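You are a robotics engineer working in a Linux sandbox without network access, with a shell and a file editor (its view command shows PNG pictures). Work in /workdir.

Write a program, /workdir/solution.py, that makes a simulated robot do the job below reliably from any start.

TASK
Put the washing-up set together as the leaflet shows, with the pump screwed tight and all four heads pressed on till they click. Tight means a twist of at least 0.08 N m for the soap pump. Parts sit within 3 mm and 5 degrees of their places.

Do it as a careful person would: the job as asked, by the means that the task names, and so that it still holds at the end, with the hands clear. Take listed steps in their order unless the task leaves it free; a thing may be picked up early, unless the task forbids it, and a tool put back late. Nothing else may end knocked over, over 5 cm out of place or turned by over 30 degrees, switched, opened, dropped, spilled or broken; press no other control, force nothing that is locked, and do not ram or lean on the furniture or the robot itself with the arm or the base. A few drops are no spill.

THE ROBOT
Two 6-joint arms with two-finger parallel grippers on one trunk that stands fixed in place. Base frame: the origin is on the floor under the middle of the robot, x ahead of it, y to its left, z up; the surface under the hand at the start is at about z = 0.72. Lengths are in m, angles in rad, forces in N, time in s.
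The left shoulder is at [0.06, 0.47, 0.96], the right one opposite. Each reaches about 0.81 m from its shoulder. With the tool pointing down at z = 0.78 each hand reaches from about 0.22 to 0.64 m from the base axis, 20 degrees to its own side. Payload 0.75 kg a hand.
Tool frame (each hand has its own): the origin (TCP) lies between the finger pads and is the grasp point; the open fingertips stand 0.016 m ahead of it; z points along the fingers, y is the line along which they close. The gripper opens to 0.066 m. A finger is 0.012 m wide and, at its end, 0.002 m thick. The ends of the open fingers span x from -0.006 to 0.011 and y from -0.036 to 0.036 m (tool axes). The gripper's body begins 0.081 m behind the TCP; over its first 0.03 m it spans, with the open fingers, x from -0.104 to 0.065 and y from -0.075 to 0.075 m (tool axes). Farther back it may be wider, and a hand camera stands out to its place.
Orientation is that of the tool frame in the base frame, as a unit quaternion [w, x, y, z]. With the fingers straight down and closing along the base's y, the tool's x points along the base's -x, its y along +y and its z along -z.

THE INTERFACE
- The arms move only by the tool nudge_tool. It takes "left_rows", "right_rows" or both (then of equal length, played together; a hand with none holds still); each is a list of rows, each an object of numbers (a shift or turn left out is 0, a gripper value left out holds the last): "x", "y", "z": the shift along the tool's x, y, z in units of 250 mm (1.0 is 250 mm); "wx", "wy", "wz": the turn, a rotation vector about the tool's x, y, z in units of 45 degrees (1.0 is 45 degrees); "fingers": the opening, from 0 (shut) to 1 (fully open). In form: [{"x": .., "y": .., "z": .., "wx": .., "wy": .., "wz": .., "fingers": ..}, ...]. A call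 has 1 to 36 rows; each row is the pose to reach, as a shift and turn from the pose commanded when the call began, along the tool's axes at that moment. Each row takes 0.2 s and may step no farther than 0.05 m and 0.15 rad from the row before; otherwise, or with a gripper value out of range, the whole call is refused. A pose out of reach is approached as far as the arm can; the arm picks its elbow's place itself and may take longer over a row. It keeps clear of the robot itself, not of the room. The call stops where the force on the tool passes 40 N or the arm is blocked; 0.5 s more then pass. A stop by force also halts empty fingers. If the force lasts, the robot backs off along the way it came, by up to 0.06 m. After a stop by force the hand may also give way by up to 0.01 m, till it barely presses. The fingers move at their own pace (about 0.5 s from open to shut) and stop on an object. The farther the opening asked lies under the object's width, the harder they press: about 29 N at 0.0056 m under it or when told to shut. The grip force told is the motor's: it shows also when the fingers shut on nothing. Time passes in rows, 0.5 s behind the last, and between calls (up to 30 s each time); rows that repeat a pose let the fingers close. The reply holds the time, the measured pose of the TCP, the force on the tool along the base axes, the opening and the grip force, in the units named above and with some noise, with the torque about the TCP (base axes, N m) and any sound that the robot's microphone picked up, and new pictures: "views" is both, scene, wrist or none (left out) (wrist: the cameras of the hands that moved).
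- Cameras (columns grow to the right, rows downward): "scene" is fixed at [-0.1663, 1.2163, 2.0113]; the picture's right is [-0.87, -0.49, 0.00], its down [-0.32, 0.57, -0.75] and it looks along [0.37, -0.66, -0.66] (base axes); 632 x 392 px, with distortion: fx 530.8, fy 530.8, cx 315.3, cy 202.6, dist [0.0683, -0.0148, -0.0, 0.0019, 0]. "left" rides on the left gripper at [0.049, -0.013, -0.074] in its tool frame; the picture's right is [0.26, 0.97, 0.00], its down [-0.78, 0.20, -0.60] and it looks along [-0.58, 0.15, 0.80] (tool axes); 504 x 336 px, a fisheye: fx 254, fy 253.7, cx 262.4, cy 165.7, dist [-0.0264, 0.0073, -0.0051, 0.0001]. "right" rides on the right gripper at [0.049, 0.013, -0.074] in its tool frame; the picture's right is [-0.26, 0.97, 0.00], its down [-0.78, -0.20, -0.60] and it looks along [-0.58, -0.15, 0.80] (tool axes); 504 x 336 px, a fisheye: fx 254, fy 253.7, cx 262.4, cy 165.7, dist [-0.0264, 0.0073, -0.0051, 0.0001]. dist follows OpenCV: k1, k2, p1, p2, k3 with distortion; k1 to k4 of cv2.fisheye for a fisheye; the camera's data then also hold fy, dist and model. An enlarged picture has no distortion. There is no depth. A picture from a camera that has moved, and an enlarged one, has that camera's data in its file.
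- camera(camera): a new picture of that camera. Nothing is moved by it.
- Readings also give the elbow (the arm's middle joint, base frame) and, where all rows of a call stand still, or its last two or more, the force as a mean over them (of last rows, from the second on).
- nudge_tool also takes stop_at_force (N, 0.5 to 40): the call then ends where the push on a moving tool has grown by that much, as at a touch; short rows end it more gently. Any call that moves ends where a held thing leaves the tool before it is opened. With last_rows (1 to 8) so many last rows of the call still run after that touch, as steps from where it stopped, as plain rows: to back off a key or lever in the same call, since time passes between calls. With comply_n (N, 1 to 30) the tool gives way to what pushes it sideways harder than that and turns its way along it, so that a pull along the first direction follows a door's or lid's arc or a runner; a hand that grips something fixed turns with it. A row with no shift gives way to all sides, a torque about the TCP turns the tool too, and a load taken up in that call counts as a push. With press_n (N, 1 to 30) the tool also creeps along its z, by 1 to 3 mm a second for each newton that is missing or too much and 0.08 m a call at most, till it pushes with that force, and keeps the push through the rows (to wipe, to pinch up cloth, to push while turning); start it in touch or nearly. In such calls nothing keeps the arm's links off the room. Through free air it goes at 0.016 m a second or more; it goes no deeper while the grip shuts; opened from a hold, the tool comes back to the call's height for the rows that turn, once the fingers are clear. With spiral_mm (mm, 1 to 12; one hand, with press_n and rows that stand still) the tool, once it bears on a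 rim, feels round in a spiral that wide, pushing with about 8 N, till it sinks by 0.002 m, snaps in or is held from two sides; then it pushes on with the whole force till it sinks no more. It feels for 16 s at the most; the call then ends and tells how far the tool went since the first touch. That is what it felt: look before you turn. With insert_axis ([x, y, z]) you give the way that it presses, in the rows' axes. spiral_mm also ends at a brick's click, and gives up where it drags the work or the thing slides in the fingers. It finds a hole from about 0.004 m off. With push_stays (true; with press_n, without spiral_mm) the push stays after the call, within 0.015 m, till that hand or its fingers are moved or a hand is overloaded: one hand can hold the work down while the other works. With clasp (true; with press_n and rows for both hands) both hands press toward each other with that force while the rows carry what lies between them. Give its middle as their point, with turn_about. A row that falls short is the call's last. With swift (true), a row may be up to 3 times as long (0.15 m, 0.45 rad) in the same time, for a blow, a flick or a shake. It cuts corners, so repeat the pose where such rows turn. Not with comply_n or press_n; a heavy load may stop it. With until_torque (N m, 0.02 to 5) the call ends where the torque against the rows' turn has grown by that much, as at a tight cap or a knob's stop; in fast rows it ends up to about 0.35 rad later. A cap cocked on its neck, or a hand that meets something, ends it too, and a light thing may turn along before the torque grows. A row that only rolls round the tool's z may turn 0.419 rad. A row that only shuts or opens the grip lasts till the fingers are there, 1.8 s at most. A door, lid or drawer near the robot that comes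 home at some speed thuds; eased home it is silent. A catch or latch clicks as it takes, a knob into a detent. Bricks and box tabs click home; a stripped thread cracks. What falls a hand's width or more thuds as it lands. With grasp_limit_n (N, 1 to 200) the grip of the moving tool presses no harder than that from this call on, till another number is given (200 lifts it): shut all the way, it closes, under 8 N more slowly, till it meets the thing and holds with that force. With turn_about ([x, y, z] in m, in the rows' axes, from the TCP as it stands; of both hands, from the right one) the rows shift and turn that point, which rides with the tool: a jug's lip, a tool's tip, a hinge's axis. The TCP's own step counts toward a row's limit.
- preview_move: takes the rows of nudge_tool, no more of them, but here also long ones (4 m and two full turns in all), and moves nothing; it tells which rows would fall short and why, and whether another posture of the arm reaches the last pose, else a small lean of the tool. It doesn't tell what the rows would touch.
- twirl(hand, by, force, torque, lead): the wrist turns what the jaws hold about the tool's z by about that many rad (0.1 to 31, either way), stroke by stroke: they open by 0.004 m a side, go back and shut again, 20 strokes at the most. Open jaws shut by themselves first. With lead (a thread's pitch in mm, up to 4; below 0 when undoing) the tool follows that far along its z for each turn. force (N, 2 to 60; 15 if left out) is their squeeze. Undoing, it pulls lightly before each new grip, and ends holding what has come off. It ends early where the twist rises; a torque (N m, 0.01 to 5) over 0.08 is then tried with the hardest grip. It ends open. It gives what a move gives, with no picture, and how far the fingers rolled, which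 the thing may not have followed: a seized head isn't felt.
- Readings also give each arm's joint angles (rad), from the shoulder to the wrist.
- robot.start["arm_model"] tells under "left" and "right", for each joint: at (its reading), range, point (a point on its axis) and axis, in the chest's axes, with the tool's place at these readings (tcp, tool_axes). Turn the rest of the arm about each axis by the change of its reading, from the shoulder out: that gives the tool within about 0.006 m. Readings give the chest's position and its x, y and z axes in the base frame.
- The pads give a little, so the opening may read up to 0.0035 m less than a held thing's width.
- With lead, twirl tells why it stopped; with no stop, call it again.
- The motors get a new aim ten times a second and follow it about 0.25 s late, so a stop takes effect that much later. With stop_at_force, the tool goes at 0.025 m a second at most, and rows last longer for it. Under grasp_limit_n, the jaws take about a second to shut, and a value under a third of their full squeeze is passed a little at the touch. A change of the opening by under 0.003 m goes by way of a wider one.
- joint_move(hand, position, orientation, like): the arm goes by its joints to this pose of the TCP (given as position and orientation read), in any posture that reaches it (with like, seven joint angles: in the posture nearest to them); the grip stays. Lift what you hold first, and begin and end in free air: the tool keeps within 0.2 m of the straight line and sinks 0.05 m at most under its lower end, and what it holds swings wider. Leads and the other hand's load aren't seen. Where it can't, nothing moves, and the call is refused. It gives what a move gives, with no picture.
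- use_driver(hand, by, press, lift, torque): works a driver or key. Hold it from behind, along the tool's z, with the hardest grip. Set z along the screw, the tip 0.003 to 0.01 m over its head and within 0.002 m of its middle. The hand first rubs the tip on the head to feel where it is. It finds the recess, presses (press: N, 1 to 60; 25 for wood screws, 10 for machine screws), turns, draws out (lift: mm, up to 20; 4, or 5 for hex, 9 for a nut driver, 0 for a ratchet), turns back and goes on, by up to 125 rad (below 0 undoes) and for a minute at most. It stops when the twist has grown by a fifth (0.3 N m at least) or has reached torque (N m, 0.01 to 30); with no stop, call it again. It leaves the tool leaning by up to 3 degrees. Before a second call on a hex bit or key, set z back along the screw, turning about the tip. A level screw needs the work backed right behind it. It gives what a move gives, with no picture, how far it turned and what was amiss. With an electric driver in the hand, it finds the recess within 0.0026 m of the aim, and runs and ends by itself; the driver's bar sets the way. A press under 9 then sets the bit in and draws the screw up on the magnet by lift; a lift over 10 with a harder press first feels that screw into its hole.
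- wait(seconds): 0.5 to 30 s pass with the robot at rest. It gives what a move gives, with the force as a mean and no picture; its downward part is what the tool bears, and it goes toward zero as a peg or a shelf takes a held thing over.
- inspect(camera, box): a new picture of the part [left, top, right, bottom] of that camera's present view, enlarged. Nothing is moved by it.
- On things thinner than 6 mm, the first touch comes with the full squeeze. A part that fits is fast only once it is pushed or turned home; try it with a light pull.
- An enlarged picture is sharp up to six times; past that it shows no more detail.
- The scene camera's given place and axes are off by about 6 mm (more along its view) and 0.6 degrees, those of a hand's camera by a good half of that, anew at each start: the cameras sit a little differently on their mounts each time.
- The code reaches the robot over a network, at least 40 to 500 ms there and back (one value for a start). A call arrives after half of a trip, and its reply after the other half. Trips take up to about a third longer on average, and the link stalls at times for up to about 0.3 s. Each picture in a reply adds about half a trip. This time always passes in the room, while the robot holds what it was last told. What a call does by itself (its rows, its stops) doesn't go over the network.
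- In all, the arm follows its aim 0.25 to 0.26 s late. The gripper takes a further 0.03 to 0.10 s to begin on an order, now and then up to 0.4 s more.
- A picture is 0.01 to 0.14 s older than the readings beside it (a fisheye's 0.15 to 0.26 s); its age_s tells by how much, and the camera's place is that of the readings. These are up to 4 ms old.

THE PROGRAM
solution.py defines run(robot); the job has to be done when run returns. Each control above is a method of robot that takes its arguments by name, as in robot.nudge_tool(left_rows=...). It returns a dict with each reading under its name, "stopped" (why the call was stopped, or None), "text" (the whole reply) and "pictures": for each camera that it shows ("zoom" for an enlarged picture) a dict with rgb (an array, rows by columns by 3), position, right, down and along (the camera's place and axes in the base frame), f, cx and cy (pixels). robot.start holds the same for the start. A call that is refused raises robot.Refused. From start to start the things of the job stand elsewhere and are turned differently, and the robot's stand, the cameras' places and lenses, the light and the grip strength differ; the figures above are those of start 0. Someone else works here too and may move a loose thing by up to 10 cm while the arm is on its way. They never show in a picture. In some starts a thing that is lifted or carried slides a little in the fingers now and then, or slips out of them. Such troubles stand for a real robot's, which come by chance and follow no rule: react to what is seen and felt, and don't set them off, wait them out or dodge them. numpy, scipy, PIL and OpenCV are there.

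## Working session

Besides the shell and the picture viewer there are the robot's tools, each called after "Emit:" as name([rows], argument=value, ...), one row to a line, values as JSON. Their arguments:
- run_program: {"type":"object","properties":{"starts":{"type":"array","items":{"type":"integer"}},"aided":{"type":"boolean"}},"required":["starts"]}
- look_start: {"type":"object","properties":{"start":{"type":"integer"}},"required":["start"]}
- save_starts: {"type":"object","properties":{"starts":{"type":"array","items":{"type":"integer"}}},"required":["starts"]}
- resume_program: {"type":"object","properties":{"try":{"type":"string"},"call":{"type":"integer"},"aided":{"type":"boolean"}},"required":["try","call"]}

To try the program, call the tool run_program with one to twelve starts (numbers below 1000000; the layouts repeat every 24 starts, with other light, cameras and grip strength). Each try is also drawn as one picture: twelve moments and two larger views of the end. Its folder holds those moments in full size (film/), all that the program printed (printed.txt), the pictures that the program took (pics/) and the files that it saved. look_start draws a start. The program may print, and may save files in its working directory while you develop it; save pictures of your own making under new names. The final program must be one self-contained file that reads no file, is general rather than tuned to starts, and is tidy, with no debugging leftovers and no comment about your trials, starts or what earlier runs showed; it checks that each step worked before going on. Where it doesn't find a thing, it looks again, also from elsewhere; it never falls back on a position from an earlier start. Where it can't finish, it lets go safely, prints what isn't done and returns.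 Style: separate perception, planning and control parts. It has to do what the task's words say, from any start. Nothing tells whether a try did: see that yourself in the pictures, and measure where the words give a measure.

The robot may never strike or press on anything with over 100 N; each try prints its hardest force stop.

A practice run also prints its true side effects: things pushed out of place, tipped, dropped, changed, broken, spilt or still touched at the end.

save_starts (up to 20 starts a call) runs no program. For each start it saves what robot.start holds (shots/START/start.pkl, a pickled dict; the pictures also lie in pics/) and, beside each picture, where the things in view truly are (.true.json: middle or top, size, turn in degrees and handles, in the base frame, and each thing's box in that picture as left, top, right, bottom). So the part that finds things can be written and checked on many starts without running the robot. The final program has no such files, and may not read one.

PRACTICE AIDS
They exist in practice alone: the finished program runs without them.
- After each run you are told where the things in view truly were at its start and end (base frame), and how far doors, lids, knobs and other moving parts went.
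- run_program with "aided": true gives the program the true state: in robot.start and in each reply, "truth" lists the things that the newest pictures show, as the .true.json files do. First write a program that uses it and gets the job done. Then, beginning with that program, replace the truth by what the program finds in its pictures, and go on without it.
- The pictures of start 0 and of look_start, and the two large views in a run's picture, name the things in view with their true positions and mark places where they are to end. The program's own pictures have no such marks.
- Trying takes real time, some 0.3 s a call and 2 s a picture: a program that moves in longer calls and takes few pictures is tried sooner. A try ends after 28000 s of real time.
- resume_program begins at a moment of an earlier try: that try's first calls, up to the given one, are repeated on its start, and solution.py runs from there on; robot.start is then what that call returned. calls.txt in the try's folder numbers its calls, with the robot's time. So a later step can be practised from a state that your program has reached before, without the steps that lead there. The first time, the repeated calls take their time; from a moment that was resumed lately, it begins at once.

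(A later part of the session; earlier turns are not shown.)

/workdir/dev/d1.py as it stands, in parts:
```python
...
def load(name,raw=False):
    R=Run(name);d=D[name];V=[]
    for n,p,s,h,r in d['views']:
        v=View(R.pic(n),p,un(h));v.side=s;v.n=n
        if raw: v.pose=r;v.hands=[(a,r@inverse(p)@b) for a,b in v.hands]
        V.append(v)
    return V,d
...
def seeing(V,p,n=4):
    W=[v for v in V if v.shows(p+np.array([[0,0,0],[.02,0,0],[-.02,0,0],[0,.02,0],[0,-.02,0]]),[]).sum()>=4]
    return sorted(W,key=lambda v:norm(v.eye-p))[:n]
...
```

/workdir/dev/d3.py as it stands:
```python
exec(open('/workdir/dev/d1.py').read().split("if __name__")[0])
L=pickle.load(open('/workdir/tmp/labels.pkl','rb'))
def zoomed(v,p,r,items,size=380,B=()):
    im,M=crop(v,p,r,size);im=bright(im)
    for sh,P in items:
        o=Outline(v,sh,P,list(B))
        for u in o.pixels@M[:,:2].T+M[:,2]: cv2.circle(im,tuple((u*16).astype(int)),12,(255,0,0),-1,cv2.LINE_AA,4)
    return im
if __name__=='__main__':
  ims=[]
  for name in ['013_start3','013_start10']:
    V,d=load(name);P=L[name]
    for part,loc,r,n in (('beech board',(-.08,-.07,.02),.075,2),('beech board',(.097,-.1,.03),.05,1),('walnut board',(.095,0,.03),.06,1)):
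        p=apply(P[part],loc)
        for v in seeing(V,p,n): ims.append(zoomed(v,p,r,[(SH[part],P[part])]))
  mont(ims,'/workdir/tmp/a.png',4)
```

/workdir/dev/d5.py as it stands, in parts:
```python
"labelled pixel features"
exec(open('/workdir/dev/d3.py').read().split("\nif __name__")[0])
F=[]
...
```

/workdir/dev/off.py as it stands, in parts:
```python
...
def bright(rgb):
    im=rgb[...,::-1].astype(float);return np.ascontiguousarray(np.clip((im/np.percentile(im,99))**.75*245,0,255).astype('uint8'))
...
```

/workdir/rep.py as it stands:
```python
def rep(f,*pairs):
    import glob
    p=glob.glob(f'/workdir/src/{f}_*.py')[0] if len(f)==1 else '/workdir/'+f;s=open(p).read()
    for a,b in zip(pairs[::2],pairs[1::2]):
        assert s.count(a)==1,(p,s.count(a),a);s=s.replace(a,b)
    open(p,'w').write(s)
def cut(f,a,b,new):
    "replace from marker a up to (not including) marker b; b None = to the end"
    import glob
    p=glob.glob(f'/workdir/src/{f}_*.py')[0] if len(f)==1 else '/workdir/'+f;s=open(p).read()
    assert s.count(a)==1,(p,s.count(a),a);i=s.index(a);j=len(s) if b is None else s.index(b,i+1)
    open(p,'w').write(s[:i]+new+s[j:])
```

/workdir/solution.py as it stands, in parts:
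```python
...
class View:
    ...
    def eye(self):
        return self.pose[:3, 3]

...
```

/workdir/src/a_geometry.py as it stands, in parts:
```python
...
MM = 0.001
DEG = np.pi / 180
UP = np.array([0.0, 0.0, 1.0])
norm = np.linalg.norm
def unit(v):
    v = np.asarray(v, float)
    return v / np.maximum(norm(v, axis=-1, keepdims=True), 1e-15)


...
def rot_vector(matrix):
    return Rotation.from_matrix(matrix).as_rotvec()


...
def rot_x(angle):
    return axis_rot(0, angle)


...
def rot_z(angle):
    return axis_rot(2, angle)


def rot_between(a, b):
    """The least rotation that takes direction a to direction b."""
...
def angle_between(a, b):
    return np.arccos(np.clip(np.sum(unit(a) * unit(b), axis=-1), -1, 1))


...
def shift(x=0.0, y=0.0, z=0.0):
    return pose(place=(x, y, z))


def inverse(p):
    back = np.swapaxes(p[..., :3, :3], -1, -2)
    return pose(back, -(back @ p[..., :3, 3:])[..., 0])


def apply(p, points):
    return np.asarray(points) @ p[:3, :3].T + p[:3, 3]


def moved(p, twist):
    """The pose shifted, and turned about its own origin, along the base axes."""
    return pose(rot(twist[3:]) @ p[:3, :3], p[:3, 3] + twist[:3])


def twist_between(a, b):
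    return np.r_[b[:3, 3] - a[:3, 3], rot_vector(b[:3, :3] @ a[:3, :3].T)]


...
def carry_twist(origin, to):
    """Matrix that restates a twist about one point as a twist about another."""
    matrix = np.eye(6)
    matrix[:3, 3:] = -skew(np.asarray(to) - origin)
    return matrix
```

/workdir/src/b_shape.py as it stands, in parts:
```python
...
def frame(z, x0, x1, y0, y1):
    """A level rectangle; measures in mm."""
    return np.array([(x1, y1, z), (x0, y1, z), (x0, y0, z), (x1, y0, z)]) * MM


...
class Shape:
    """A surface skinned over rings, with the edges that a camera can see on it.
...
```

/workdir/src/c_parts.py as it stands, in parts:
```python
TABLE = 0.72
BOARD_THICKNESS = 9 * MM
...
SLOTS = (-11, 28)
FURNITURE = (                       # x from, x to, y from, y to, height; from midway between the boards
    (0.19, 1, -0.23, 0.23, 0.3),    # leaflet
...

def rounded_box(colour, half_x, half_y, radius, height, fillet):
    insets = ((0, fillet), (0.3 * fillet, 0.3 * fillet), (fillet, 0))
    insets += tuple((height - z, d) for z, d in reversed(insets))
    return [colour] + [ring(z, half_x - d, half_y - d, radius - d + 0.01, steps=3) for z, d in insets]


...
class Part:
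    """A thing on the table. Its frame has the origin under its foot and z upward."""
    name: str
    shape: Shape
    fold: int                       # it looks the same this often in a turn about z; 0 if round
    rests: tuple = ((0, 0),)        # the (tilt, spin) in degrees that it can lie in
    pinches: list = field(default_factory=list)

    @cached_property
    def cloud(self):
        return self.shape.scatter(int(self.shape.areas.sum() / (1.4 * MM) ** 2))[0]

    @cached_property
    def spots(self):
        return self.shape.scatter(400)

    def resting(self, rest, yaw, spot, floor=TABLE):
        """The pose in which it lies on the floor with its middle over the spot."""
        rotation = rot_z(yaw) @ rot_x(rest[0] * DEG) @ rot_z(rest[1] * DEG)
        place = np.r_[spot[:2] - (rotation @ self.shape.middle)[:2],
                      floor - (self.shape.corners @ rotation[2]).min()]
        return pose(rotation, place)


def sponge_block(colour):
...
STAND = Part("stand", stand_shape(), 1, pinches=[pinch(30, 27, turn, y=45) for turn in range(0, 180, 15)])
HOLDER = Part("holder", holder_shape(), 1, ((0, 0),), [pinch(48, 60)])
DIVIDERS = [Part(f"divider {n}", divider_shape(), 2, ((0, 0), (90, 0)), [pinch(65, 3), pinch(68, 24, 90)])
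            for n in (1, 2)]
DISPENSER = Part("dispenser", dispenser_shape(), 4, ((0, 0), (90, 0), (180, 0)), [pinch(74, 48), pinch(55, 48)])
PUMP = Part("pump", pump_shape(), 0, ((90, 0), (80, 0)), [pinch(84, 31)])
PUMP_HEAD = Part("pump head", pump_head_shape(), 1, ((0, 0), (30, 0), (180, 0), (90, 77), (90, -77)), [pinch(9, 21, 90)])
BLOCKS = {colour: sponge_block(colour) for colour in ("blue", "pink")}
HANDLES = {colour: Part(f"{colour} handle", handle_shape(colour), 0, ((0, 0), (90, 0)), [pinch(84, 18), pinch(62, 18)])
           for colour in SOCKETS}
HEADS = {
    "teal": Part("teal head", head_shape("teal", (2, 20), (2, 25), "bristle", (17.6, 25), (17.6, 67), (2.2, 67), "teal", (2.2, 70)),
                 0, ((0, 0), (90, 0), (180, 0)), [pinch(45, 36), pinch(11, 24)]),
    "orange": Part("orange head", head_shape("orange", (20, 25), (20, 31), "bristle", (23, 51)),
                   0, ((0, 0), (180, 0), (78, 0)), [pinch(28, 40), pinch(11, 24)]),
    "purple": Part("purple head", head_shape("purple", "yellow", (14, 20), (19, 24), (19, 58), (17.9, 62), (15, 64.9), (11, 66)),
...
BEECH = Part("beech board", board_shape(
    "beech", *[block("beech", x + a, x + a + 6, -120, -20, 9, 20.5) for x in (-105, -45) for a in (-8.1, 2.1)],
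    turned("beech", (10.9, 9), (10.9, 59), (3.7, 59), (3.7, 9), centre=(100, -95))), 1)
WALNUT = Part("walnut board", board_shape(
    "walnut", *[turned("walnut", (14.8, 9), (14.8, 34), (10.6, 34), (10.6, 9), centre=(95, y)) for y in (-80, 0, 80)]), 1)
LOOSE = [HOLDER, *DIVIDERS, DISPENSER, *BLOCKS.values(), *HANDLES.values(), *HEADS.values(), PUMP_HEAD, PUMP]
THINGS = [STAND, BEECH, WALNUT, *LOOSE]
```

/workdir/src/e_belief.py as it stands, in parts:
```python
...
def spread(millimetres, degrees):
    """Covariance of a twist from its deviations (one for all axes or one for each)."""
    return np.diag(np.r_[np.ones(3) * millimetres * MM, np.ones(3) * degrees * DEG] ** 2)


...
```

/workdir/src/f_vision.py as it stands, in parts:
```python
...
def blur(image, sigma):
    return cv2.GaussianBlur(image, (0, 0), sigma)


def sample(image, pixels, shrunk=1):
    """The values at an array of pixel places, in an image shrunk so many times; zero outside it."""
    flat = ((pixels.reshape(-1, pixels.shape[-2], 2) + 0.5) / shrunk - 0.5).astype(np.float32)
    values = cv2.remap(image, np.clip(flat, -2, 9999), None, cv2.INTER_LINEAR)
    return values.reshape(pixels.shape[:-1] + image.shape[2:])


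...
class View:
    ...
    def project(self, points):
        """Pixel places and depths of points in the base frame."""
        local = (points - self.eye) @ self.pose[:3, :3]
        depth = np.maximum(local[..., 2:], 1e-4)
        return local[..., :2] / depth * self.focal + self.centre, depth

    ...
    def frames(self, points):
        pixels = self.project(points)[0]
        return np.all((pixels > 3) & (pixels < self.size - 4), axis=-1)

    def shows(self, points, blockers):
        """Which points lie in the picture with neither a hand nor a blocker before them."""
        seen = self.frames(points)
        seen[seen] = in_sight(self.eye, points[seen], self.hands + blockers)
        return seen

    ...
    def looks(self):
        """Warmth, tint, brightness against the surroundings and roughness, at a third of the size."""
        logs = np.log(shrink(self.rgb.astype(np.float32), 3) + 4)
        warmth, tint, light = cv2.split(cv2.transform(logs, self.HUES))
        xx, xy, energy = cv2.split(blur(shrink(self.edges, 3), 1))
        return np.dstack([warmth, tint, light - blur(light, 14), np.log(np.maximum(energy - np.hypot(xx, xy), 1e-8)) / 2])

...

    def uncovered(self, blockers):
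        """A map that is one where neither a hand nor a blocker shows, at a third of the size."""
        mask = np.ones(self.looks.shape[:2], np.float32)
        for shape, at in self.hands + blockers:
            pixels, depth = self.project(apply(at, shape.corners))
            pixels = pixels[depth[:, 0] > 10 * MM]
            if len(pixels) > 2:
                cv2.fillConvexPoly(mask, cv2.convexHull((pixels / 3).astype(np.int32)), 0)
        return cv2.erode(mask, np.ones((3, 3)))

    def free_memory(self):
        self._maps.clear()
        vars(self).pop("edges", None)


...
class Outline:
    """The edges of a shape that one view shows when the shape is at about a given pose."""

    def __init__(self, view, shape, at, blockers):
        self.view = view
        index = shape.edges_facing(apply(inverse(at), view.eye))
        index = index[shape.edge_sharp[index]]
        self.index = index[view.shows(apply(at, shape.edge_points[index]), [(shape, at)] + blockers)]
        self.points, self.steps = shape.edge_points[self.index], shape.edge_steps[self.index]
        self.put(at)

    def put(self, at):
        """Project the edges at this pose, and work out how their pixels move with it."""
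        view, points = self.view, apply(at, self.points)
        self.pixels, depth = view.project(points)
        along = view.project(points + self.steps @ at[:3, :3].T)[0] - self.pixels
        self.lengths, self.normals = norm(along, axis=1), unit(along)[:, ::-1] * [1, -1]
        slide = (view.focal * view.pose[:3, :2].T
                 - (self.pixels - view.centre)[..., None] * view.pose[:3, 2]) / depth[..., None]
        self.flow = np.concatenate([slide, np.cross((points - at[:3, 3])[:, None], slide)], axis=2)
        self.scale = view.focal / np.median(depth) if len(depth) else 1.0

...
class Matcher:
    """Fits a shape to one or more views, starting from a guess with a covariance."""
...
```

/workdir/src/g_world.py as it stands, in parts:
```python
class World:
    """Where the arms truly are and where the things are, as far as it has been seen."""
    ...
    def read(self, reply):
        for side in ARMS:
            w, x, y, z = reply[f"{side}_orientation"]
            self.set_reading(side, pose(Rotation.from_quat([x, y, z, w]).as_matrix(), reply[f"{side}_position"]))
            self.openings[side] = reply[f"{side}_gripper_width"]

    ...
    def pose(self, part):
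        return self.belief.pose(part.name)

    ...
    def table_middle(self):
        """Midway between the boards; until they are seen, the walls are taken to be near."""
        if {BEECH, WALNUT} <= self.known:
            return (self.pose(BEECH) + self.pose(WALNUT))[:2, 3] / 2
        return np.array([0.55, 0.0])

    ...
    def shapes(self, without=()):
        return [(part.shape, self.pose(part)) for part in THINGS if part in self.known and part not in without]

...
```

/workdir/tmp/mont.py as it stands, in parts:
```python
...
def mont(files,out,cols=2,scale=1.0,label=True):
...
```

```bash
cd /workdir && python - <<'EOF'
from rep import *
cut('c','FURNITURE = (','def rounded_box','''WALLS = ((0.33, 1, -1, 1), (-1, 1, -1, -0.6))   # x and y spans, from midway between the boards
BASE_FRONT, BASE_TOP = 0.19, 0.835              # the robot's own base
LOOKS = {                                       # warmth, tint, brightness, roughness: means and deviations
    "table": ((0.24, -0.07, 0.1, -4.7), (0.13, 0.03, 0.18, 0.6)),
    "beech": ((0.31, -0.01, 0.0, -4.4), (0.17, 0.04, 0.33, 0.8)),
    "walnut": ((0.19, 0.04, 0.0, -4.3), (0.18, 0.03, 0.20, 0.6)),
    "stone": ((-0.14, -0.04, 0.0, -4.2), (0.08, 0.03, 0.36, 0.8)),
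    "white": ((0.02, -0.04, 0.1, -4.0), (0.11, 0.04, 0.32, 0.8)),
    "black": ((0.04, -0.03, -0.7, -3.1), (0.18, 0.04, 0.45, 0.7)),
    "chrome": ((0.07, -0.03, 0.0, -2.9), (0.13, 0.035, 0.40, 0.6)),
    "tube": ((-0.06, -0.03, 0.5, -3.6), (0.08, 0.03, 0.28, 1.0)),
    "bristle": ((0.13, -0.06, -0.1, -2.7), (0.13, 0.045, 0.37, 0.35)),
    "wood": ((0.63, -0.09, 0.0, -3.3), (0.12, 0.04, 0.40, 0.8)),
    "blue": ((-0.56, -0.23, 0.0, -3.9), (0.14, 0.05, 0.40, 0.8)),
    "green": ((0.03, -0.55, -0.3, -3.5), (0.12, 0.15, 0.35, 0.8)),
    "mint": ((-0.03, -0.25, 0.1, -4.0), (0.16, 0.06, 0.40, 0.9)),
    "pink": ((0.13, 0.38, 0.1, -4.0), (0.14, 0.06, 0.40, 0.8)),
    "yellow": ((0.61, -0.33, 0.2, -3.8), (0.15, 0.05, 0.40, 0.8)),
    "teal": ((-0.26, -0.48, -0.1, -3.1), (0.17, 0.15, 0.40, 0.7)),
    "orange": ((0.88, 0.00, -0.1, -3.0), (0.26, 0.08, 0.40, 0.7)),
    "purple": ((-0.10, 0.39, -0.1, -3.1), (0.14, 0.15, 0.40, 0.7)),
}
GROUND = {"table": 4, "beech": 1, "walnut": 1}


''')
rep('c','''    def resting(self, rest, yaw, spot, floor=TABLE):
        """The pose in which it lies on the floor with its middle over the spot."""
        rotation = rot_z(yaw) @ rot_x(rest[0] * DEG) @ rot_z(rest[1] * DEG)
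        place = np.r_[spot[:2] - (rotation @ self.shape.middle)[:2],
                      floor - (self.shape.corners @ rotation[2]).min()]
        return pose(rotation, place)
''','''    @cached_property
    def telling_colours(self):
        return set(self.shape.colours) - {"wood", "tube"}

    @cached_property
    def mark(self):
        """The middle of what has a telling colour."""
        points, _, colours = self.spots
        return points[np.isin(colours, list(self.telling_colours))].mean(axis=0)

    def resting(self, rest, yaw, spot, floor=TABLE):
        """The pose in which it lies on the floor with its mark over the spot."""
        rotation = rot_z(yaw) @ rot_x(rest[0] * DEG) @ rot_z(rest[1] * DEG)
        place = np.r_[spot[:2] - (rotation @ self.mark)[:2], floor - (self.shape.corners @ rotation[2]).min()]
        return pose(rotation, place)
''','LOOSE = [','''LEAFLET = Shape(["paper", frame(0, 130, 330, -215, 215), frame(275, 310, 330, -215, 215)], spacing=1)
LOOSE = [''')
rep('f','''    def __init__(self, view, shape, at, blockers):
        self.view = view
''','''    def __init__(self, view, shape, at, blockers, most=2000):
        self.view = view
''','''        index = index[shape.edge_sharp[index]]
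''','''        index = index[shape.edge_sharp[index]]
        stride = 1 + len(index) // most
        index = index[::stride]
''','shape.edge_steps[self.index]','shape.edge_steps[self.index] * stride')
rep('g','''    def put(self''','''    def on_table(self, points, margin=0.0):
        """Whether points are over the open table top."""
        x, y = np.moveaxis(points[..., :2] - self.table_middle(), -1, 0)
        by_leaflet = (x > 0.14 - margin) & (np.abs(y) < 0.21 + margin)
        return (points[..., 0] > BASE_FRONT + margin) & (x < 0.33 - margin) & (np.abs(y) < 0.6 - margin) & ~by_leaflet

    def floor(self, points):
        """The height of the table or board under points."""
        height = np.full(points.shape[:-1], TABLE)
        for board in {BEECH, WALNUT} & self.known:
            local = apply(inverse(self.pose(board)), points)[..., :2]
            height += BOARD_THICKNESS * np.all(np.abs(local) < board.shape.corners.max(axis=0)[:2], axis=-1)
        return height

    def put(self''')
EOF
cat > src/h_finding.py <<'EOF'


def in_the_way(eye, target, radius, shapes):
    """Those shapes that may hide something within the radius of the target."""
    near = []
    for shape, at in shapes:
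        middle = apply(at, shape.middle) - eye
        along = np.clip(middle @ unit(target - eye), 0, norm(target - eye))
        if norm(middle - along * unit(target - eye)) < radius + shape.radius:
            near.append((shape, at))
    return near


def colour_agreement(sights, part, at, shifts=np.zeros((1, 3))):
    """How well the views show the part's colours at a pose, after each of the shifts."""
    points, normals, colours = (values[::3] for values in part.spots)
    points, normals = apply(at, points), normals @ at[:3, :3].T
    found = {}
    for view, blockers in sights:
        seen = np.sum(normals * unit(view.eye - points), axis=1) > 0.3
        seen[seen] = view.shows(points[seen], [(part.shape, at)] + blockers)
        for colour in set(colours[seen]):
            pixels = view.project(points[seen & (colours == colour)] + shifts[:, None])[0]
            found.setdefault(colour, []).append(sample(view.likeness(colour), pixels, 3))
    found = [np.hstack(values) for values in found.values()]
    weights = np.sqrt([values.shape[1] for values in found])
    return sum((w * values.mean(axis=1) for w, values in zip(weights, found)), np.zeros(len(shifts))) / (weights.sum() + 1)


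class Finder:
    """Searches views for a part whose place is unknown: first by colour, then by shape."""

    CELL = 6 * MM
    SURE, LIKELY = 0.6, 0.42

    def __init__(self, world, views):
        self.world, self.views = world, views

    def find(self, part, near=None, reach=0.15, most_views=4):
        """The best pose for the part and its score."""
        others, best = self.world.shapes([part]), (None, 0.0)
        for spot in self._spots(part, near, reach):
            sights = self._sights(part, spot, others)[:most_views]
            for guess in self._guesses(part, spot, sights) if sights else ():
                best = max(best, self._fitted(part, guess, sights), key=lambda found: found[1])
            if best[1] > self.SURE:
                break
        for view in self.views:
            view.free_memory()
        return best

    def _spots(self, part, near, reach, count=5):
        """Places at which the views agree on the part's colours, the best first."""
        world = self.world
        grid = np.moveaxis(np.mgrid[0.15:0.95:self.CELL, -0.7:0.7:self.CELL, 0:1][..., 0], 0, -1)
        heights = {round(apply(part.resting(rest, 0, UP), part.mark)[2] / 0.015) * 0.015 for rest in part.rests}
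        grids = np.stack([grid + UP * (height + 4 * MM) for height in heights])
        covers = world.shapes([part, STAND, BEECH, WALNUT])
        if WALNUT in world.known:
            covers.append((LEAFLET, shift(*world.table_middle(), TABLE)))
        points, _, colours = part.spots
        size = np.sqrt(points[np.isin(colours, list(part.telling_colours))].var(axis=0).mean())
        votes, voters = np.zeros((2,) + grids.shape[:-1], np.float32)
        for view in self.views:
            sigma = np.clip(0.6 * size * view.focal / (view.eye[2] - TABLE) / 3, 1, 12)
            mask = view.uncovered(covers)
            likeness = np.max([view.likeness(colour) for colour in part.telling_colours], axis=0)
            share, weight = blur(likeness * mask, sigma), blur(mask, sigma)
            found = sample(np.dstack([np.sqrt(share * weight), weight]), view.project(grids)[0], 3)
            votes, voters = votes + found[..., 0], voters + found[..., 1]
        evidence = votes / (voters + 0.5) * world.on_table(grid)
        if STAND in world.known and part is not STAND:
            evidence[:, np.all(np.abs(apply(inverse(world.pose(STAND)), grid)[..., :2]) < (0.103, 0.073), axis=-1)] *= 0.5
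        if near is not None:
            evidence *= norm((grid - near)[..., :2], axis=-1) < reach
        for _ in range(count):
            best = np.unravel_index(evidence.argmax(), evidence.shape)
            if evidence[best] > 0.12:
                yield grids[best]
            evidence *= norm((grid - grids[best])[..., :2], axis=-1) > 1.5 * size + 12 * MM

    def _sights(self, part, spot, others):
        """The views that show a spot, the best first, each with what may be in its way."""
        probes = spot + 0.7 * part.shape.radius * np.vstack([np.zeros(3), rot_z(np.arange(8) * np.pi / 4)[:, 0]])
        rated = []
        for view in self.views:
            if view.frames(probes).any():
                blockers = in_the_way(view.eye, spot, 1.5 * part.shape.radius, others)
                share = view.shows(probes, blockers).mean()
                if share > 0.3:
                    rated.append((share - norm(view.eye - spot), view, blockers))
        return [(view, blockers) for _, view, blockers in sorted(rated, key=lambda item: -item[0])]

    def _guesses(self, part, spot, sights, count=3):
        """The resting poses about a spot that suit the views best."""
        step = 1.2 * MM + 0.035 * part.shape.radius
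        twists = np.zeros((121, 6))
        twists[:, :2] = np.mgrid[-5:6, -5:6].reshape(2, -1).T * step
        floor, rated = self.world.floor(spot), []
        for rest in part.rests:
            fold = part.fold if rest[0] in (0, 180) else 1
            turns = int(np.clip(np.ceil(part.shape.radius * 5 / step), 24, 36)) // fold if fold else 1
            for yaw in np.arange(turns) * 2 * np.pi / turns / max(fold, 1):
                at = part.resting(rest, yaw, spot, floor)
                score = 0.6 * colour_agreement(sights[:3], part, at, twists[:, :3])
                for view, blockers in sights[:3]:
                    outline = Outline(view, part.shape, at, blockers, 150)
                    if len(outline.index) > 5:
                        width = min((3, 6, 12), key=lambda w: abs(np.log(w / (step * outline.scale))))
                        score += outline.score(twists, width, 50) / len(sights[:3])
                rated.append((score.max(), moved(at, twists[score.argmax()])))
        chosen = []
        for _, at in sorted(rated, key=lambda item: -item[0]):
            if len(chosen) < count and all(norm(twist_between(at, other)[3:]) > 25 * DEG for other in chosen):
                chosen.append(at)
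        return chosen

    def _fitted(self, part, guess, sights):
        """The guess fitted to the views, lying flat unless it clearly leans, and a score."""
        views = [view for view, _ in sights]
        blockers = list({id(shape): (shape, at) for _, near in sights for shape, at in near}.values())

        def fit(at, covariance):
            about = carry_twist(apply(at, part.mark), at[:3, 3])
            found = Matcher(views, part.shape, at, about @ covariance @ about.T, blockers).fit()
            return found.pose, found.quality * (0.4 + 0.6 * np.sqrt(colour_agreement(sights, part, found.pose)[0]))

        if part not in LOOSE:
            return fit(guess, spread((8, 8, 4), (1, 1, 3)))
        leaning = fit(guess, spread(3, 6))
        flat = fit(self._levelled(part, leaning[0]), spread((1.5, 1.5, 1), (0.4, 0.4, 3)))
        return leaning if leaning[1] > 1.12 * flat[1] else flat

    def _levelled(self, part, at):
        """The resting pose nearest to a pose."""
        ups = [(rot_x(tilt * DEG) @ rot_z(spin * DEG + turn))[2] for tilt, spin in part.rests
               for turn in np.linspace(0, 2 * np.pi, part.fold or 360, endpoint=False)]
        rotation = rot_between(at[:3, :3] @ max(ups, key=lambda up: up @ at[2, :3]), UP) @ at[:3, :3]
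        spot = apply(at, part.mark)
        place = spot - rotation @ part.mark
        place[2] = self.world.floor(spot) - (part.shape.corners @ rotation[2]).min()
        return pose(rotation, place)
EOF
cat > dev/d6.py <<'EOF'
"test the finder on calibrated surveys"
exec(open('/workdir/dev/d3.py').read().split("\nif __name__")[0])
def err(part,A,B):
    d=norm(apply(A,part.shape.middle)-apply(B,part.shape.middle))/MM
    if part.fold==0: return d,angle_between(A[:3,2],B[:3,2])/DEG
    S=[rot_z(2*np.pi*k/part.fold)@f for k in range(part.fold) for f in ([np.eye(3),rot_x(np.pi)] if 'block' in part.name else [np.eye(3)])]
    return d,min(norm(rot_vector(A[:3,:3].T@B[:3,:3]@s)) for s in S)/DEG
ORDER=[BEECH,WALNUT,DISPENSER,*BLOCKS.values(),*DIVIDERS,HOLDER,*HANDLES.values(),*HEADS.values(),PUMP_HEAD,PUMP]
_f=Finder._fitted;TR=[]
def f(s,part,g,si):
    r=_f(s,part,g,si);TR.append((r,colour_agreement(si,part,r[0])[0]));return r
Finder._fitted=f
if __name__=='__main__':
  for name in [n for n in D if n.split('start')[1] in sys.argv[1].split(',')] if ',' in sys.argv[1] else list(D)[int(sys.argv[1])::2]:
    V,d=load(name);w=World(Run(name).calls[0][2]);w.put(STAND,d['stand'],spread(1,1));t0=time.time();out=[]
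    for part in ORDER:
        TR.clear();t1=time.time();at,sc=Finder(w,V).find(part)
        E=[(err(part,r[0],L[name][part.name]),r[1],c) for r,c in TR];good=[e for e in E if e[0][0]<5 and e[0][1]<8];bad=[e for e in E if e not in good]
        e=err(part,at,L[name][part.name]) if at is not None else (999,999);ok=e[0]<5 and e[1]<8
        out.append(f"{'' if ok else '!!'+part.name+'(%d,%d)'%e}{max([g[1] for g in good]+[0])*100:.0f}/{max([g[1] for g in bad]+[0])*100:.0f}")
        if len(sys.argv)>2 and not ok: print(part.name,round(time.time()-t1,1),[(round(a[0]),round(a[1]),round(float(b),2),round(float(c),2)) for a,b,c in E])
        w.put(part,at if ok else L[name][part.name],spread(1,1))
    print(name[9:],round(time.time()-t0),'s',' '.join(out),flush=True)
EOF
python dev/d6.py 0,1,2 v & python dev/d6.py 3,4,7 v; wait
```

```text
beech board 3.9 [(173, 150, 0.13, 0.14), (157, 0, 0.09, 0.17), (175, 151, 0.1, 0.11), (109, 2, 0.14, 0.21), (103, 179, 0.21, 0.24), (153, 30, 0.08, 0.16), (875, 180, 0.15, 0.25), (864, 148, 0.11, 0.23), (878, 91, 0.16, 0.21), (80, 18, 0.13, 0.2), (137, 167, 0.15, 0.18), (87, 140, 0.13, 0.19), (912, 171, 0.14, 0.26), (950, 162, 0.12, 0.3), (907, 30, 0.13, 0.27)]
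walnut board 3.7 [(108, 158, 0.12, 0.45), (114, 101, 0.11, 0.43), (100, 158, 0.1, 0.47), (146, 66, 0.1, 0.41), (33, 114, 0.11, 0.43), (98, 180, 0.12, 0.42), (20, 90, 0.29, 0.56), (116, 65, 0.15, 0.43), (62, 115, 0.14, 0.55), (88, 109, 0.12, 0.41), (93, 148, 0.13, 0.46), (109, 64, 0.13, 0.39), (130, 178, 0.2, 0.39), (87, 82, 0.16, 0.53), (83, 98, 0.14, 0.43)]
dispenser 0.8 [(1, 0, 0.65, 0.59), (12, 180, 0.66, 0.56), (1, 0, 0.65, 0.6)]
divider 1 3.4 [(59, 1, 0.57, 0.52), (49, 18, 0.21, 0.2), (70, 22, 0.28, 0.35), (1, 2, 0.54, 0.56), (45, 119, 0.34, 0.05), (39, 116, 0.24, 0.06), (244, 51, 0.31, 0.12), (266, 102, 0.27, 0.06), (247, 44, 0.3, 0.13), (18, 16, 0.3, 0.26), (16, 17, 0.3, 0.28), (45, 116, 0.37, 0.08)]
3 33 s !!beech board(102,179)0/21 !!walnut board(19,89)0/29 !!dispenser(12,179)65/66 77/26 60/29 !!divider 1(58,1)54/57 57/35 58/43 68/20 73/20 69/20 76/32 75/27 75/31 67/61 66/20
beech board 3.7 [(893, 167, 0.16, 0.31), (877, 91, 0.17, 0.31), (860, 139, 0.14, 0.3), (917, 180, 0.19, 0.34), (862, 26, 0.15, 0.29), (892, 81, 0.14, 0.3), (601, 1, 0.23, 0.2), (528, 30, 0.11, 0.18), (572, 30, 0.1, 0.19), (646, 18, 0.12, 0.17), (741, 171, 0.13, 0.16), (718, 10, 0.09, 0.17), (537, 1, 0.15, 0.21), (560, 30, 0.11, 0.21), (523, 28, 0.11, 0.2)]
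divider 1 3.3 [(1, 4, 0.46, 0.49), (44, 119, 0.21, 0.12), (44, 113, 0.22, 0.03), (59, 2, 0.53, 0.4), (71, 28, 0.24, 0.2), (90, 117, 0.25, 0.02), (45, 118, 0.25, 0.12), (40, 118, 0.17, 0.03), (51, 86, 0.29, 0.09), (60, 0, 0.55, 0.43), (64, 26, 0.25, 0.2), (66, 95, 0.17, 0.06)]
0 34 s !!beech board(601,1)0/23 55/39 60/19 78/0 71/24 !!divider 1(59,0)46/55 55/25 55/53 72/26 71/27 74/20 78/48 81/41 77/41 65/46 60/25
beech board 4.2 [(554, 15, 0.18, 0.32), (543, 92, 0.2, 0.35), (564, 49, 0.14, 0.35), (475, 3, 0.21, 0.29), (494, 91, 0.2, 0.31), (458, 89, 0.25, 0.3), (579, 90, 0.2, 0.33), (575, 19, 0.16, 0.32), (505, 89, 0.17, 0.25), (648, 30, 0.13, 0.33), (690, 170, 0.15, 0.29), (647, 117, 0.12, 0.32), (857, 14, 0.17, 0.32), (883, 172, 0.13, 0.33), (881, 44, 0.12, 0.33)]
dispenser 1.0 [(0, 0, 0.68, 0.53), (12, 179, 0.71, 0.52), (0, 0, 0.69, 0.55)]
1 38 s !!beech board(457,89)0/25 50/28 !!dispenser(12,179)69/71 81/53 76/0 60/60 60/34 60/51 74/22 72/23 73/16 75/53 78/28 77/35 63/44 60/39
beech board 4.4 [(55, 180, 0.25, 0.29), (86, 0, 0.22, 0.24), (68, 31, 0.11, 0.29), (602, 39, 0.13, 0.28), (494, 91, 0.2, 0.28), (570, 33, 0.14, 0.3), (34, 19, 0.16, 0.26), (46, 2, 0.22, 0.25), (90, 147, 0.08, 0.25), (459, 90, 0.26, 0.28), (457, 91, 0.26, 0.28), (472, 1, 0.22, 0.26), (1, 180, 0.29, 0.26), (42, 1, 0.24, 0.26), (9, 6, 0.23, 0.27)]
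divider 1 4.3 [(1, 2, 0.57, 0.58), (11, 21, 0.3, 0.28), (8, 20, 0.29, 0.4), (59, 2, 0.57, 0.5), (47, 35, 0.23, 0.2), (61, 17, 0.3, 0.34), (59, 2, 0.57, 0.5), (98, 103, 0.17, 0.09), (59, 2, 0.57, 0.5), (287, 24, 0.33, 0.1), (298, 88, 0.29, 0.22), (289, 103, 0.21, 0.11)]
orange handle 1.0 [(80, 0, 0.64, 0.35), (108, 67, 0.25, 0.19), (144, 77, 0.14, 0.02)]
4 54 s !!beech board(1,179)0/29 52/37 68/0 76/0 72/0 !!divider 1(58,2)57/57 57/33 55/37 73/16 !!orange handle(80,0)0/64 72/14 73/47 79/30 75/26 58/47 59/34
beech board 4.4 [(604, 1, 0.21, 0.26), (611, 180, 0.18, 0.24), (529, 102, 0.13, 0.23), (35, 180, 0.25, 0.33), (92, 1, 0.23, 0.26), (126, 21, 0.11, 0.28), (47, 0, 0.23, 0.23), (58, 163, 0.12, 0.24), (78, 17, 0.15, 0.23), (55, 1, 0.23, 0.36), (27, 168, 0.16, 0.35), (78, 160, 0.1, 0.32), (603, 1, 0.24, 0.25), (603, 178, 0.17, 0.27), (627, 158, 0.12, 0.25)]
dispenser 1.1 [(0, 0, 0.58, 0.61), (12, 179, 0.62, 0.53), (1, 1, 0.56, 0.61)]
divider 1 2.0 [(1, 2, 0.57, 0.6), (10, 25, 0.26, 0.36), (3, 7, 0.38, 0.53), (60, 2, 0.63, 0.63), (86, 18, 0.29, 0.15), (70, 28, 0.29, 0.37)]
orange handle 3.0 [(364, 90, 0.21, 0.38), (353, 90, 0.15, 0.25), (357, 75, 0.24, 0.36), (364, 90, 0.21, 0.37), (359, 90, 0.16, 0.27), (362, 71, 0.23, 0.39), (285, 13, 0.29, 0.23), (328, 90, 0.17, 0.1), (333, 90, 0.14, 0.06), (351, 90, 0.16, 0.27), (356, 90, 0.22, 0.37), (365, 90, 0.17, 0.31), (380, 90, 0.13, 0.03), (450, 90, 0.14, 0.02), (470, 90, 0.19, 0.08)]
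teal head 3.6 [(21, 90, 0.18, 0.36), (12, 15, 0.51, 0.46), (23, 90, 0.3, 0.25), (24, 90, 0.32, 0.27), (24, 90, 0.31, 0.24), (19, 90, 0.31, 0.34), (707, 0, 0.26, 0.22), (707, 90, 0.27, 0.06), (709, 77, 0.27, 0.17), (353, 172, 0.42, 0.17), (355, 90, 0.32, 0.15), (349, 0, 0.33, 0.09), (697, 90, 0.24, 0.07), (685, 90, 0.2, 0.19), (705, 0, 0.22, 0.18)]
pump head 8.9 [(1, 8, 0.55, 0.46), (1, 8, 0.55, 0.46), (5, 171, 0.47, 0.56), (155, 144, 0.39, 0.36), (155, 152, 0.35, 0.35), (162, 82, 0.34, 0.37), (161, 59, 0.36, 0.26), (162, 104, 0.37, 0.22), (159, 87, 0.31, 0.26), (545, 155, 0.36, 0.4), (550, 179, 0.37, 0.31), (547, 158, 0.27, 0.36), (569, 167, 0.35, 0.22), (569, 132, 0.36, 0.29), (574, 95, 0.21, 0.18)]
2 45 s !!beech board(34,179)0/25 42/34 !!dispenser(11,179)58/62 74/0 67/28 !!divider 1(59,1)57/63 63/29 59/46 74/15 !!orange handle(285,13)0/29 76/16 !!teal head(11,15)0/51 60/57 88/39 !!pump head(1,8)0/55 65/41
dispenser 0.9 [(0, 0, 0.65, 0.53), (13, 180, 0.68, 0.51), (0, 0, 0.65, 0.54)]
divider 1 1.1 [(59, 2, 0.62, 0.55), (48, 31, 0.21, 0.27), (89, 119, 0.34, 0.21)]
pump head 8.4 [(1, 9, 0.56, 0.58), (1, 9, 0.56, 0.58), (6, 178, 0.58, 0.55), (327, 162, 0.3, 0.45), (328, 134, 0.35, 0.4), (333, 154, 0.4, 0.37), (339, 157, 0.38, 0.39), (331, 164, 0.33, 0.37), (336, 81, 0.37, 0.46), (14, 152, 0.43, 0.54), (16, 153, 0.4, 0.47), (13, 152, 0.43, 0.5), (330, 129, 0.43, 0.49), (321, 152, 0.4, 0.53), (329, 162, 0.35, 0.51)]
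7 32 s 53/32 49/39 !!dispenser(12,179)65/68 74/34 71/27 !!divider 1(58,1)0/62 62/34 62/53 76/22 77/25 77/24 73/54 86/35 75/58 !!pump head(6,178)0/58 73/44
```

```bash
cd /workdir && python - <<'EOF'
from rep import *
rep('h','''    return sum((w * values.mean(axis=1) for w, values in zip(weights, found)), np.zeros(len(shifts))) / (weights.sum() + 1)
''','''    logs = sum((w * np.log(values.mean(axis=1) + 0.02) for w, values in zip(weights, found)), np.full(len(shifts), -2.0))
    return np.exp(logs / (weights.sum() + 0.5))
''','''                best = max(best, self._fitted(part, guess, sights), key=lambda found: found[1])
''','''                best = max(best, *self._fits(part, guess, sights), key=lambda found: found[1])
''','''            mask = view.uncovered(covers)
''','''            mask = view.uncovered(view.hands) * (0.25 + 0.75 * view.uncovered(covers))
''','''        if near is not None:
''','''        for other in world.known & set(LOOSE) - {part}:
            evidence *= norm((grid - apply(world.pose(other), other.mark))[..., :2], axis=-1) > 0.55 * other.shape.radius
        if near is not None:
''','''        for rest in part.rests:
            fold''','''        for rarity, rest in enumerate(part.rests):
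            fold''','''                rated.append((score.max(), moved(at, twists[score.argmax()])))
        chosen = []
        for _, at in sorted(rated, key=lambda item: -item[0]):
            if len(chosen) < count and all(norm(twist_between(at, other)[3:]) > 25 * DEG for other in chosen):
                chosen.append(at)
        return chosen
''','''                rated.append((score.max() - 0.02 * rarity, moved(at, twists[score.argmax()])))
        rated.sort(key=lambda item: -item[0])
        chosen = []
        for score, at in rated:
            if score > 0.8 * rated[0][0] and all(norm(twist_between(at, other)[3:]) > 25 * DEG for other in chosen):
                chosen.append(at)
        self.coarse = rated[0][0]
        return chosen[:count]
''')
cut('h','    def _fitted',None,'''    def _fits(self, part, guess, sights):
        """The guess fitted to the views, once lying flat and once free to lean, with scores."""
        views = [view for view, _ in sights]
        blockers = list({id(shape): (shape, at) for _, near in sights for shape, at in near}.values())
        about = carry_twist(apply(guess, part.mark), guess[:3, 3])
        for covariance, trust in (self.FLAT, self.LEANING) if part in LOOSE else (self.UNCALIBRATED,):
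            fit = Matcher(views, part.shape, guess, about @ covariance @ about.T, blockers).fit()
            score = trust * fit.quality * (0.3 + 0.7 * np.sqrt(colour_agreement(sights, part, fit.pose)[0]))
            yield fit.pose, score / (1 + (part in LOOSE) * (self.world.gap(part, fit.pose) / 0.02) ** 2)

    def find_board(self, board):
        """The boards lie square to the table and are redder than it."""
        grid = self._grid(self.CELL / 2) + UP * (TABLE + BOARD_THICKNESS)
        total = sum(sample(np.dstack([view.looks[..., 1].clip(-0.1, 0.05), np.ones_like(view.looks[..., 1])])
                           * view.uncovered(view.hands + self.world.shapes())[..., None], view.project(grid)[0], 3)
                    for view in self.views)
        size = np.ptp(board.shape.corners, axis=0)[1::-1]
        inner, edge, outer = (cv2.boxFilter(total, -1, tuple(((size + more) / self.CELL).astype(int) * 2 + 1),
                                            normalize=False) for more in (-0.03, 0, 0.03))
        inside, outside = (band[..., 0] / (band[..., 1] + 1) for band in (edge - inner, outer - edge))
        contrast = (inside - outside) * self.world.on_table(grid, 0.03) * ((edge - inner)[..., 1] > 1500)
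        best = None, 0.0
        for _ in range(3):
            spot = grid[np.unravel_index(contrast.argmax(), contrast.shape)]
            contrast *= norm(grid - spot, axis=-1) > 0.1
            sights = self._sights(board, spot, [])[:5]
            best = max(best, *self._fits(board, shift(*spot[:2], TABLE), sights), key=lambda found: found[1])
            self._free_memory()
        return best

    def _free_memory(self):
        for view in self.views:
            view.free_memory()

    @staticmethod
    def _grid(cell):
        return np.moveaxis(np.mgrid[0.15:0.95:cell, -0.7:0.7:cell, 0:1][..., 0], 0, -1)
''')
rep('h','''        for view in self.views:
            view.free_memory()
        return best
''','''        self._free_memory()
        return best
''','''        world = self.world
        grid = np.moveaxis(np.mgrid[0.15:0.95:self.CELL, -0.7:0.7:self.CELL, 0:1][..., 0], 0, -1)
''','''        world, grid = self.world, self._grid(self.CELL)
''','''0.6, 0.42
''','''0.55, 0.42
    FLAT = spread((3, 3, 1), (0.4, 0.4, 6)), 1.0
    LEANING = spread(3, 6), 0.9
    UNCALIBRATED = spread((8, 8, 4), (1, 1, 2)), 1.0
''','''                at = part.resting(rest, yaw, spot, floor)
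''','''                at = part.resting(rest, yaw, spot, floor)
''','''        return chosen[:count]
''','''        return [shift(z=self.world.floor(apply(at, part.mark)) - floor) @ at for at in chosen[:count]]
''')
rep('f','''    def uncovered(self, blockers):
        """A map that is one where neither a hand nor a blocker shows, at a third of the size."""''','''    def uncovered(self, shapes):
        """A map that is one where none of the shapes shows, at a third of the size."""''','''in self.hands + blockers:
            pixels, depth''','''in shapes:
            pixels, depth''')
rep('g','''    def put(self''','''    def gap(self, part, at):
        """How far a part at this pose floats over the table or board."""
        points = apply(at, part.spots[0])
        return (points[:, 2] - self.floor(points)).min()

    def put(self''')
rep('dev/d6.py','''_f=Finder._fitted;TR=[]
def f(s,part,g,si):
    r=_f(s,part,g,si);TR.append((r,colour_agreement(si,part,r[0])[0]));return r
Finder._fitted=f''','''_f=Finder._fits;TR=[]
def f(s,part,g,si):
    R=list(_f(s,part,g,si));TR.extend((r,getattr(s,'coarse',0)) for r in R);return R
Finder._fits=f''','at,sc=Finder(w,V).find(part)\n','''at,sc=Finder(w,V).find(part) if part in LOOSE else Finder(w,V).find_board(part)
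        if part.name=='divider 1' and err(part,at,L[name]['divider 2'])[0]<20: L[name]['divider 1'],L[name]['divider 2']=L[name]['divider 2'],L[name]['divider 1']
''','*HANDLES.values(),*HEADS.values()','*[HANDLES[c] for c in ("teal","purple")],HEADS["purple"],HANDLES["orange"],HEADS["teal"],HEADS["orange"]','[BEECH,WALNUT,','[WALNUT,BEECH,')
rep('dev/d6.py','e[0][1]<8]','e[0][1]<10]','e[1]<8\n','e[1]<10\n','for a,b,c in E])','for a,b,c in sorted(E,key=lambda e:-e[1])[:6]])')
EOF
python dev/d6.py 0 v > tmp/o1.txt & python dev/d6.py 1 v; wait; cat tmp/o1.txt
```

```text
1 24 s 55/25 46/18 65/49 79/46 73/0 58/0 57/0 51/44 70/0 70/0 73/0 69/21 71/42 75/0 61/44 58/0
3 25 s 49/29 45/20 62/49 74/22 57/0 54/52 52/31 52/38 66/0 66/0 72/0 70/16 72/0 72/68 65/59 64/0
divider 2 3.0 [(59, 2, 0.6, 0.7), (59, 1, 0.51, 0.7), (1, 3, 0.51, 0.72), (1, 3, 0.51, 0.89), (0, 1, 0.46, 0.89), (0, 1, 0.46, 0.72)]
7 27 s 51/30 49/23 62/47 71/0 67/0 59/0 !!divider 2(58,1)51/60 59/50 74/0 75/21 73/49 74/19 70/43 83/0 54/50 70/0
divider 2 2.4 [(60, 4, 0.49, 0.66), (0, 1, 0.46, 0.86), (1, 5, 0.39, 0.86), (59, 3, 0.37, 0.66), (219, 42, 0.32, 0.7), (222, 43, 0.29, 0.7)]
orange handle 3.7 [(11, 1, 0.34, 0.61), (209, 90, 0.34, 0.5), (257, 90, 0.31, 0.57), (209, 90, 0.31, 0.46), (213, 90, 0.3, 0.46), (239, 90, 0.28, 0.5)]
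9 24 s 45/33 44/22 62/44 83/0 67/0 56/0 !!divider 2(59,4)46/49 43/34 69/0 64/0 77/0 !!orange handle(10,0)0/34 69/0 69/0 64/53 58/0
13 34 s 53/32 40/14 63/45 78/0 62/0 48/46 46/29 44/31 63/0 66/0 77/0 66/18 67/47 81/0 47/44 65/0
divider 2 3.9 [(56, 6, 0.56, 0.72), (56, 4, 0.53, 0.72), (4, 5, 0.5, 0.92), (5, 8, 0.45, 0.92), (59, 97, 0.27, 0.59), (253, 20, 0.25, 0.72)]
18 24 s 59/29 44/14 65/44 74/0 63/41 57/0 !!divider 2(55,6)50/56 54/45 71/0 73/16 68/55 75/16 73/0 78/0 64/55 55/0
divider 2 3.1 [(60, 1, 0.49, 0.76), (0, 0, 0.47, 0.89), (1, 5, 0.39, 0.89), (12, 10, 0.33, 0.82), (58, 3, 0.28, 0.76), (289, 7, 0.26, 0.59)]
0 27 s 53/22 41/13 56/18 76/0 67/0 53/47 !!divider 2(60,0)47/49 51/49 69/0 71/0 74/0 68/23 75/35 79/0 63/49 56/0
divider 2 3.4 [(60, 2, 0.61, 0.88), (60, 1, 0.52, 0.88), (0, 0, 0.49, 1.01), (1, 1, 0.45, 0.72), (4, 4, 0.43, 1.01), (18, 5, 0.28, 0.6)]
orange handle 2.4 [(286, 14, 0.22, 0.28), (357, 90, 0.19, 0.38), (364, 90, 0.19, 0.4), (364, 90, 0.19, 0.39), (277, 1, 0.18, 0.28), (356, 92, 0.17, 0.38)]
2 31 s 39/29 46/20 50/45 71/0 65/0 60/49 !!divider 2(59,1)49/61 57/0 72/0 73/0 84/0 !!orange handle(286,13)0/22 71/0 57/0 53/46 62/0
4 33 s 46/32 47/15 65/0 71/0 69/0 55/24 55/55 46/34 69/0 67/0 71/0 62/15 70/38 73/0 54/46 57/0
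orange handle 3.9 [(491, 89, 0.28, 0.72), (470, 90, 0.26, 0.67), (502, 90, 0.2, 0.62), (470, 83, 0.19, 0.67), (325, 90, 0.16, 0.37), (492, 89, 0.16, 0.72)]
8 28 s 56/26 41/15 67/55 75/38 77/0 51/48 48/48 55/51 73/0 68/0 77/0 !!orange handle(490,89)0/28 72/43 80/0 60/49 62/0
10 30 s 62/36 50/17 60/49 73/0 75/0 58/0 55/39 54/45 67/0 70/0 79/0 71/13 70/43 78/0 59/48 60/0
orange handle 2.8 [(362, 20, 0.22, 0.36), (377, 90, 0.19, 0.44), (398, 90, 0.18, 0.4), (428, 1, 0.18, 0.44), (398, 90, 0.17, 0.43), (379, 86, 0.17, 0.44)]
17 29 s 49/29 48/22 59/44 71/0 71/0 57/0 55/54 57/48 68/0 70/0 70/0 !!orange handle(361,19)0/22 69/0 59/0 51/50 63/0
orange handle 3.7 [(402, 90, 0.3, 0.55), (383, 90, 0.29, 0.55), (378, 90, 0.28, 0.47), (339, 90, 0.26, 0.55), (393, 90, 0.26, 0.48), (388, 90, 0.26, 0.47)]
19 32 s 52/27 46/18 62/49 65/0 67/0 55/52 52/35 59/0 70/0 71/0 77/0 !!orange handle(402,89)0/30 75/0 67/0 51/50 61/0
```

```bash
cd /workdir && python - <<'EOF'
exec(open('/workdir/dev/d3.py').read().split("\nif __name__")[0])
ims=[]
for name in ('013_start2','013_start8','013_start17','013_start19'):
    V,d=load(name);P=L[name];p=apply(P['orange handle'],(0,0,.09))
    for v in seeing(V,p,2):
        ims+=[bright(v.rgb),cv2.cvtColor(cv2.resize((v.likeness('orange')*255).astype('uint8'),(504,504)),8)]
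mont(ims,'/workdir/tmp/a.png',4,.55)
EOF
```

```text
(no output)
```

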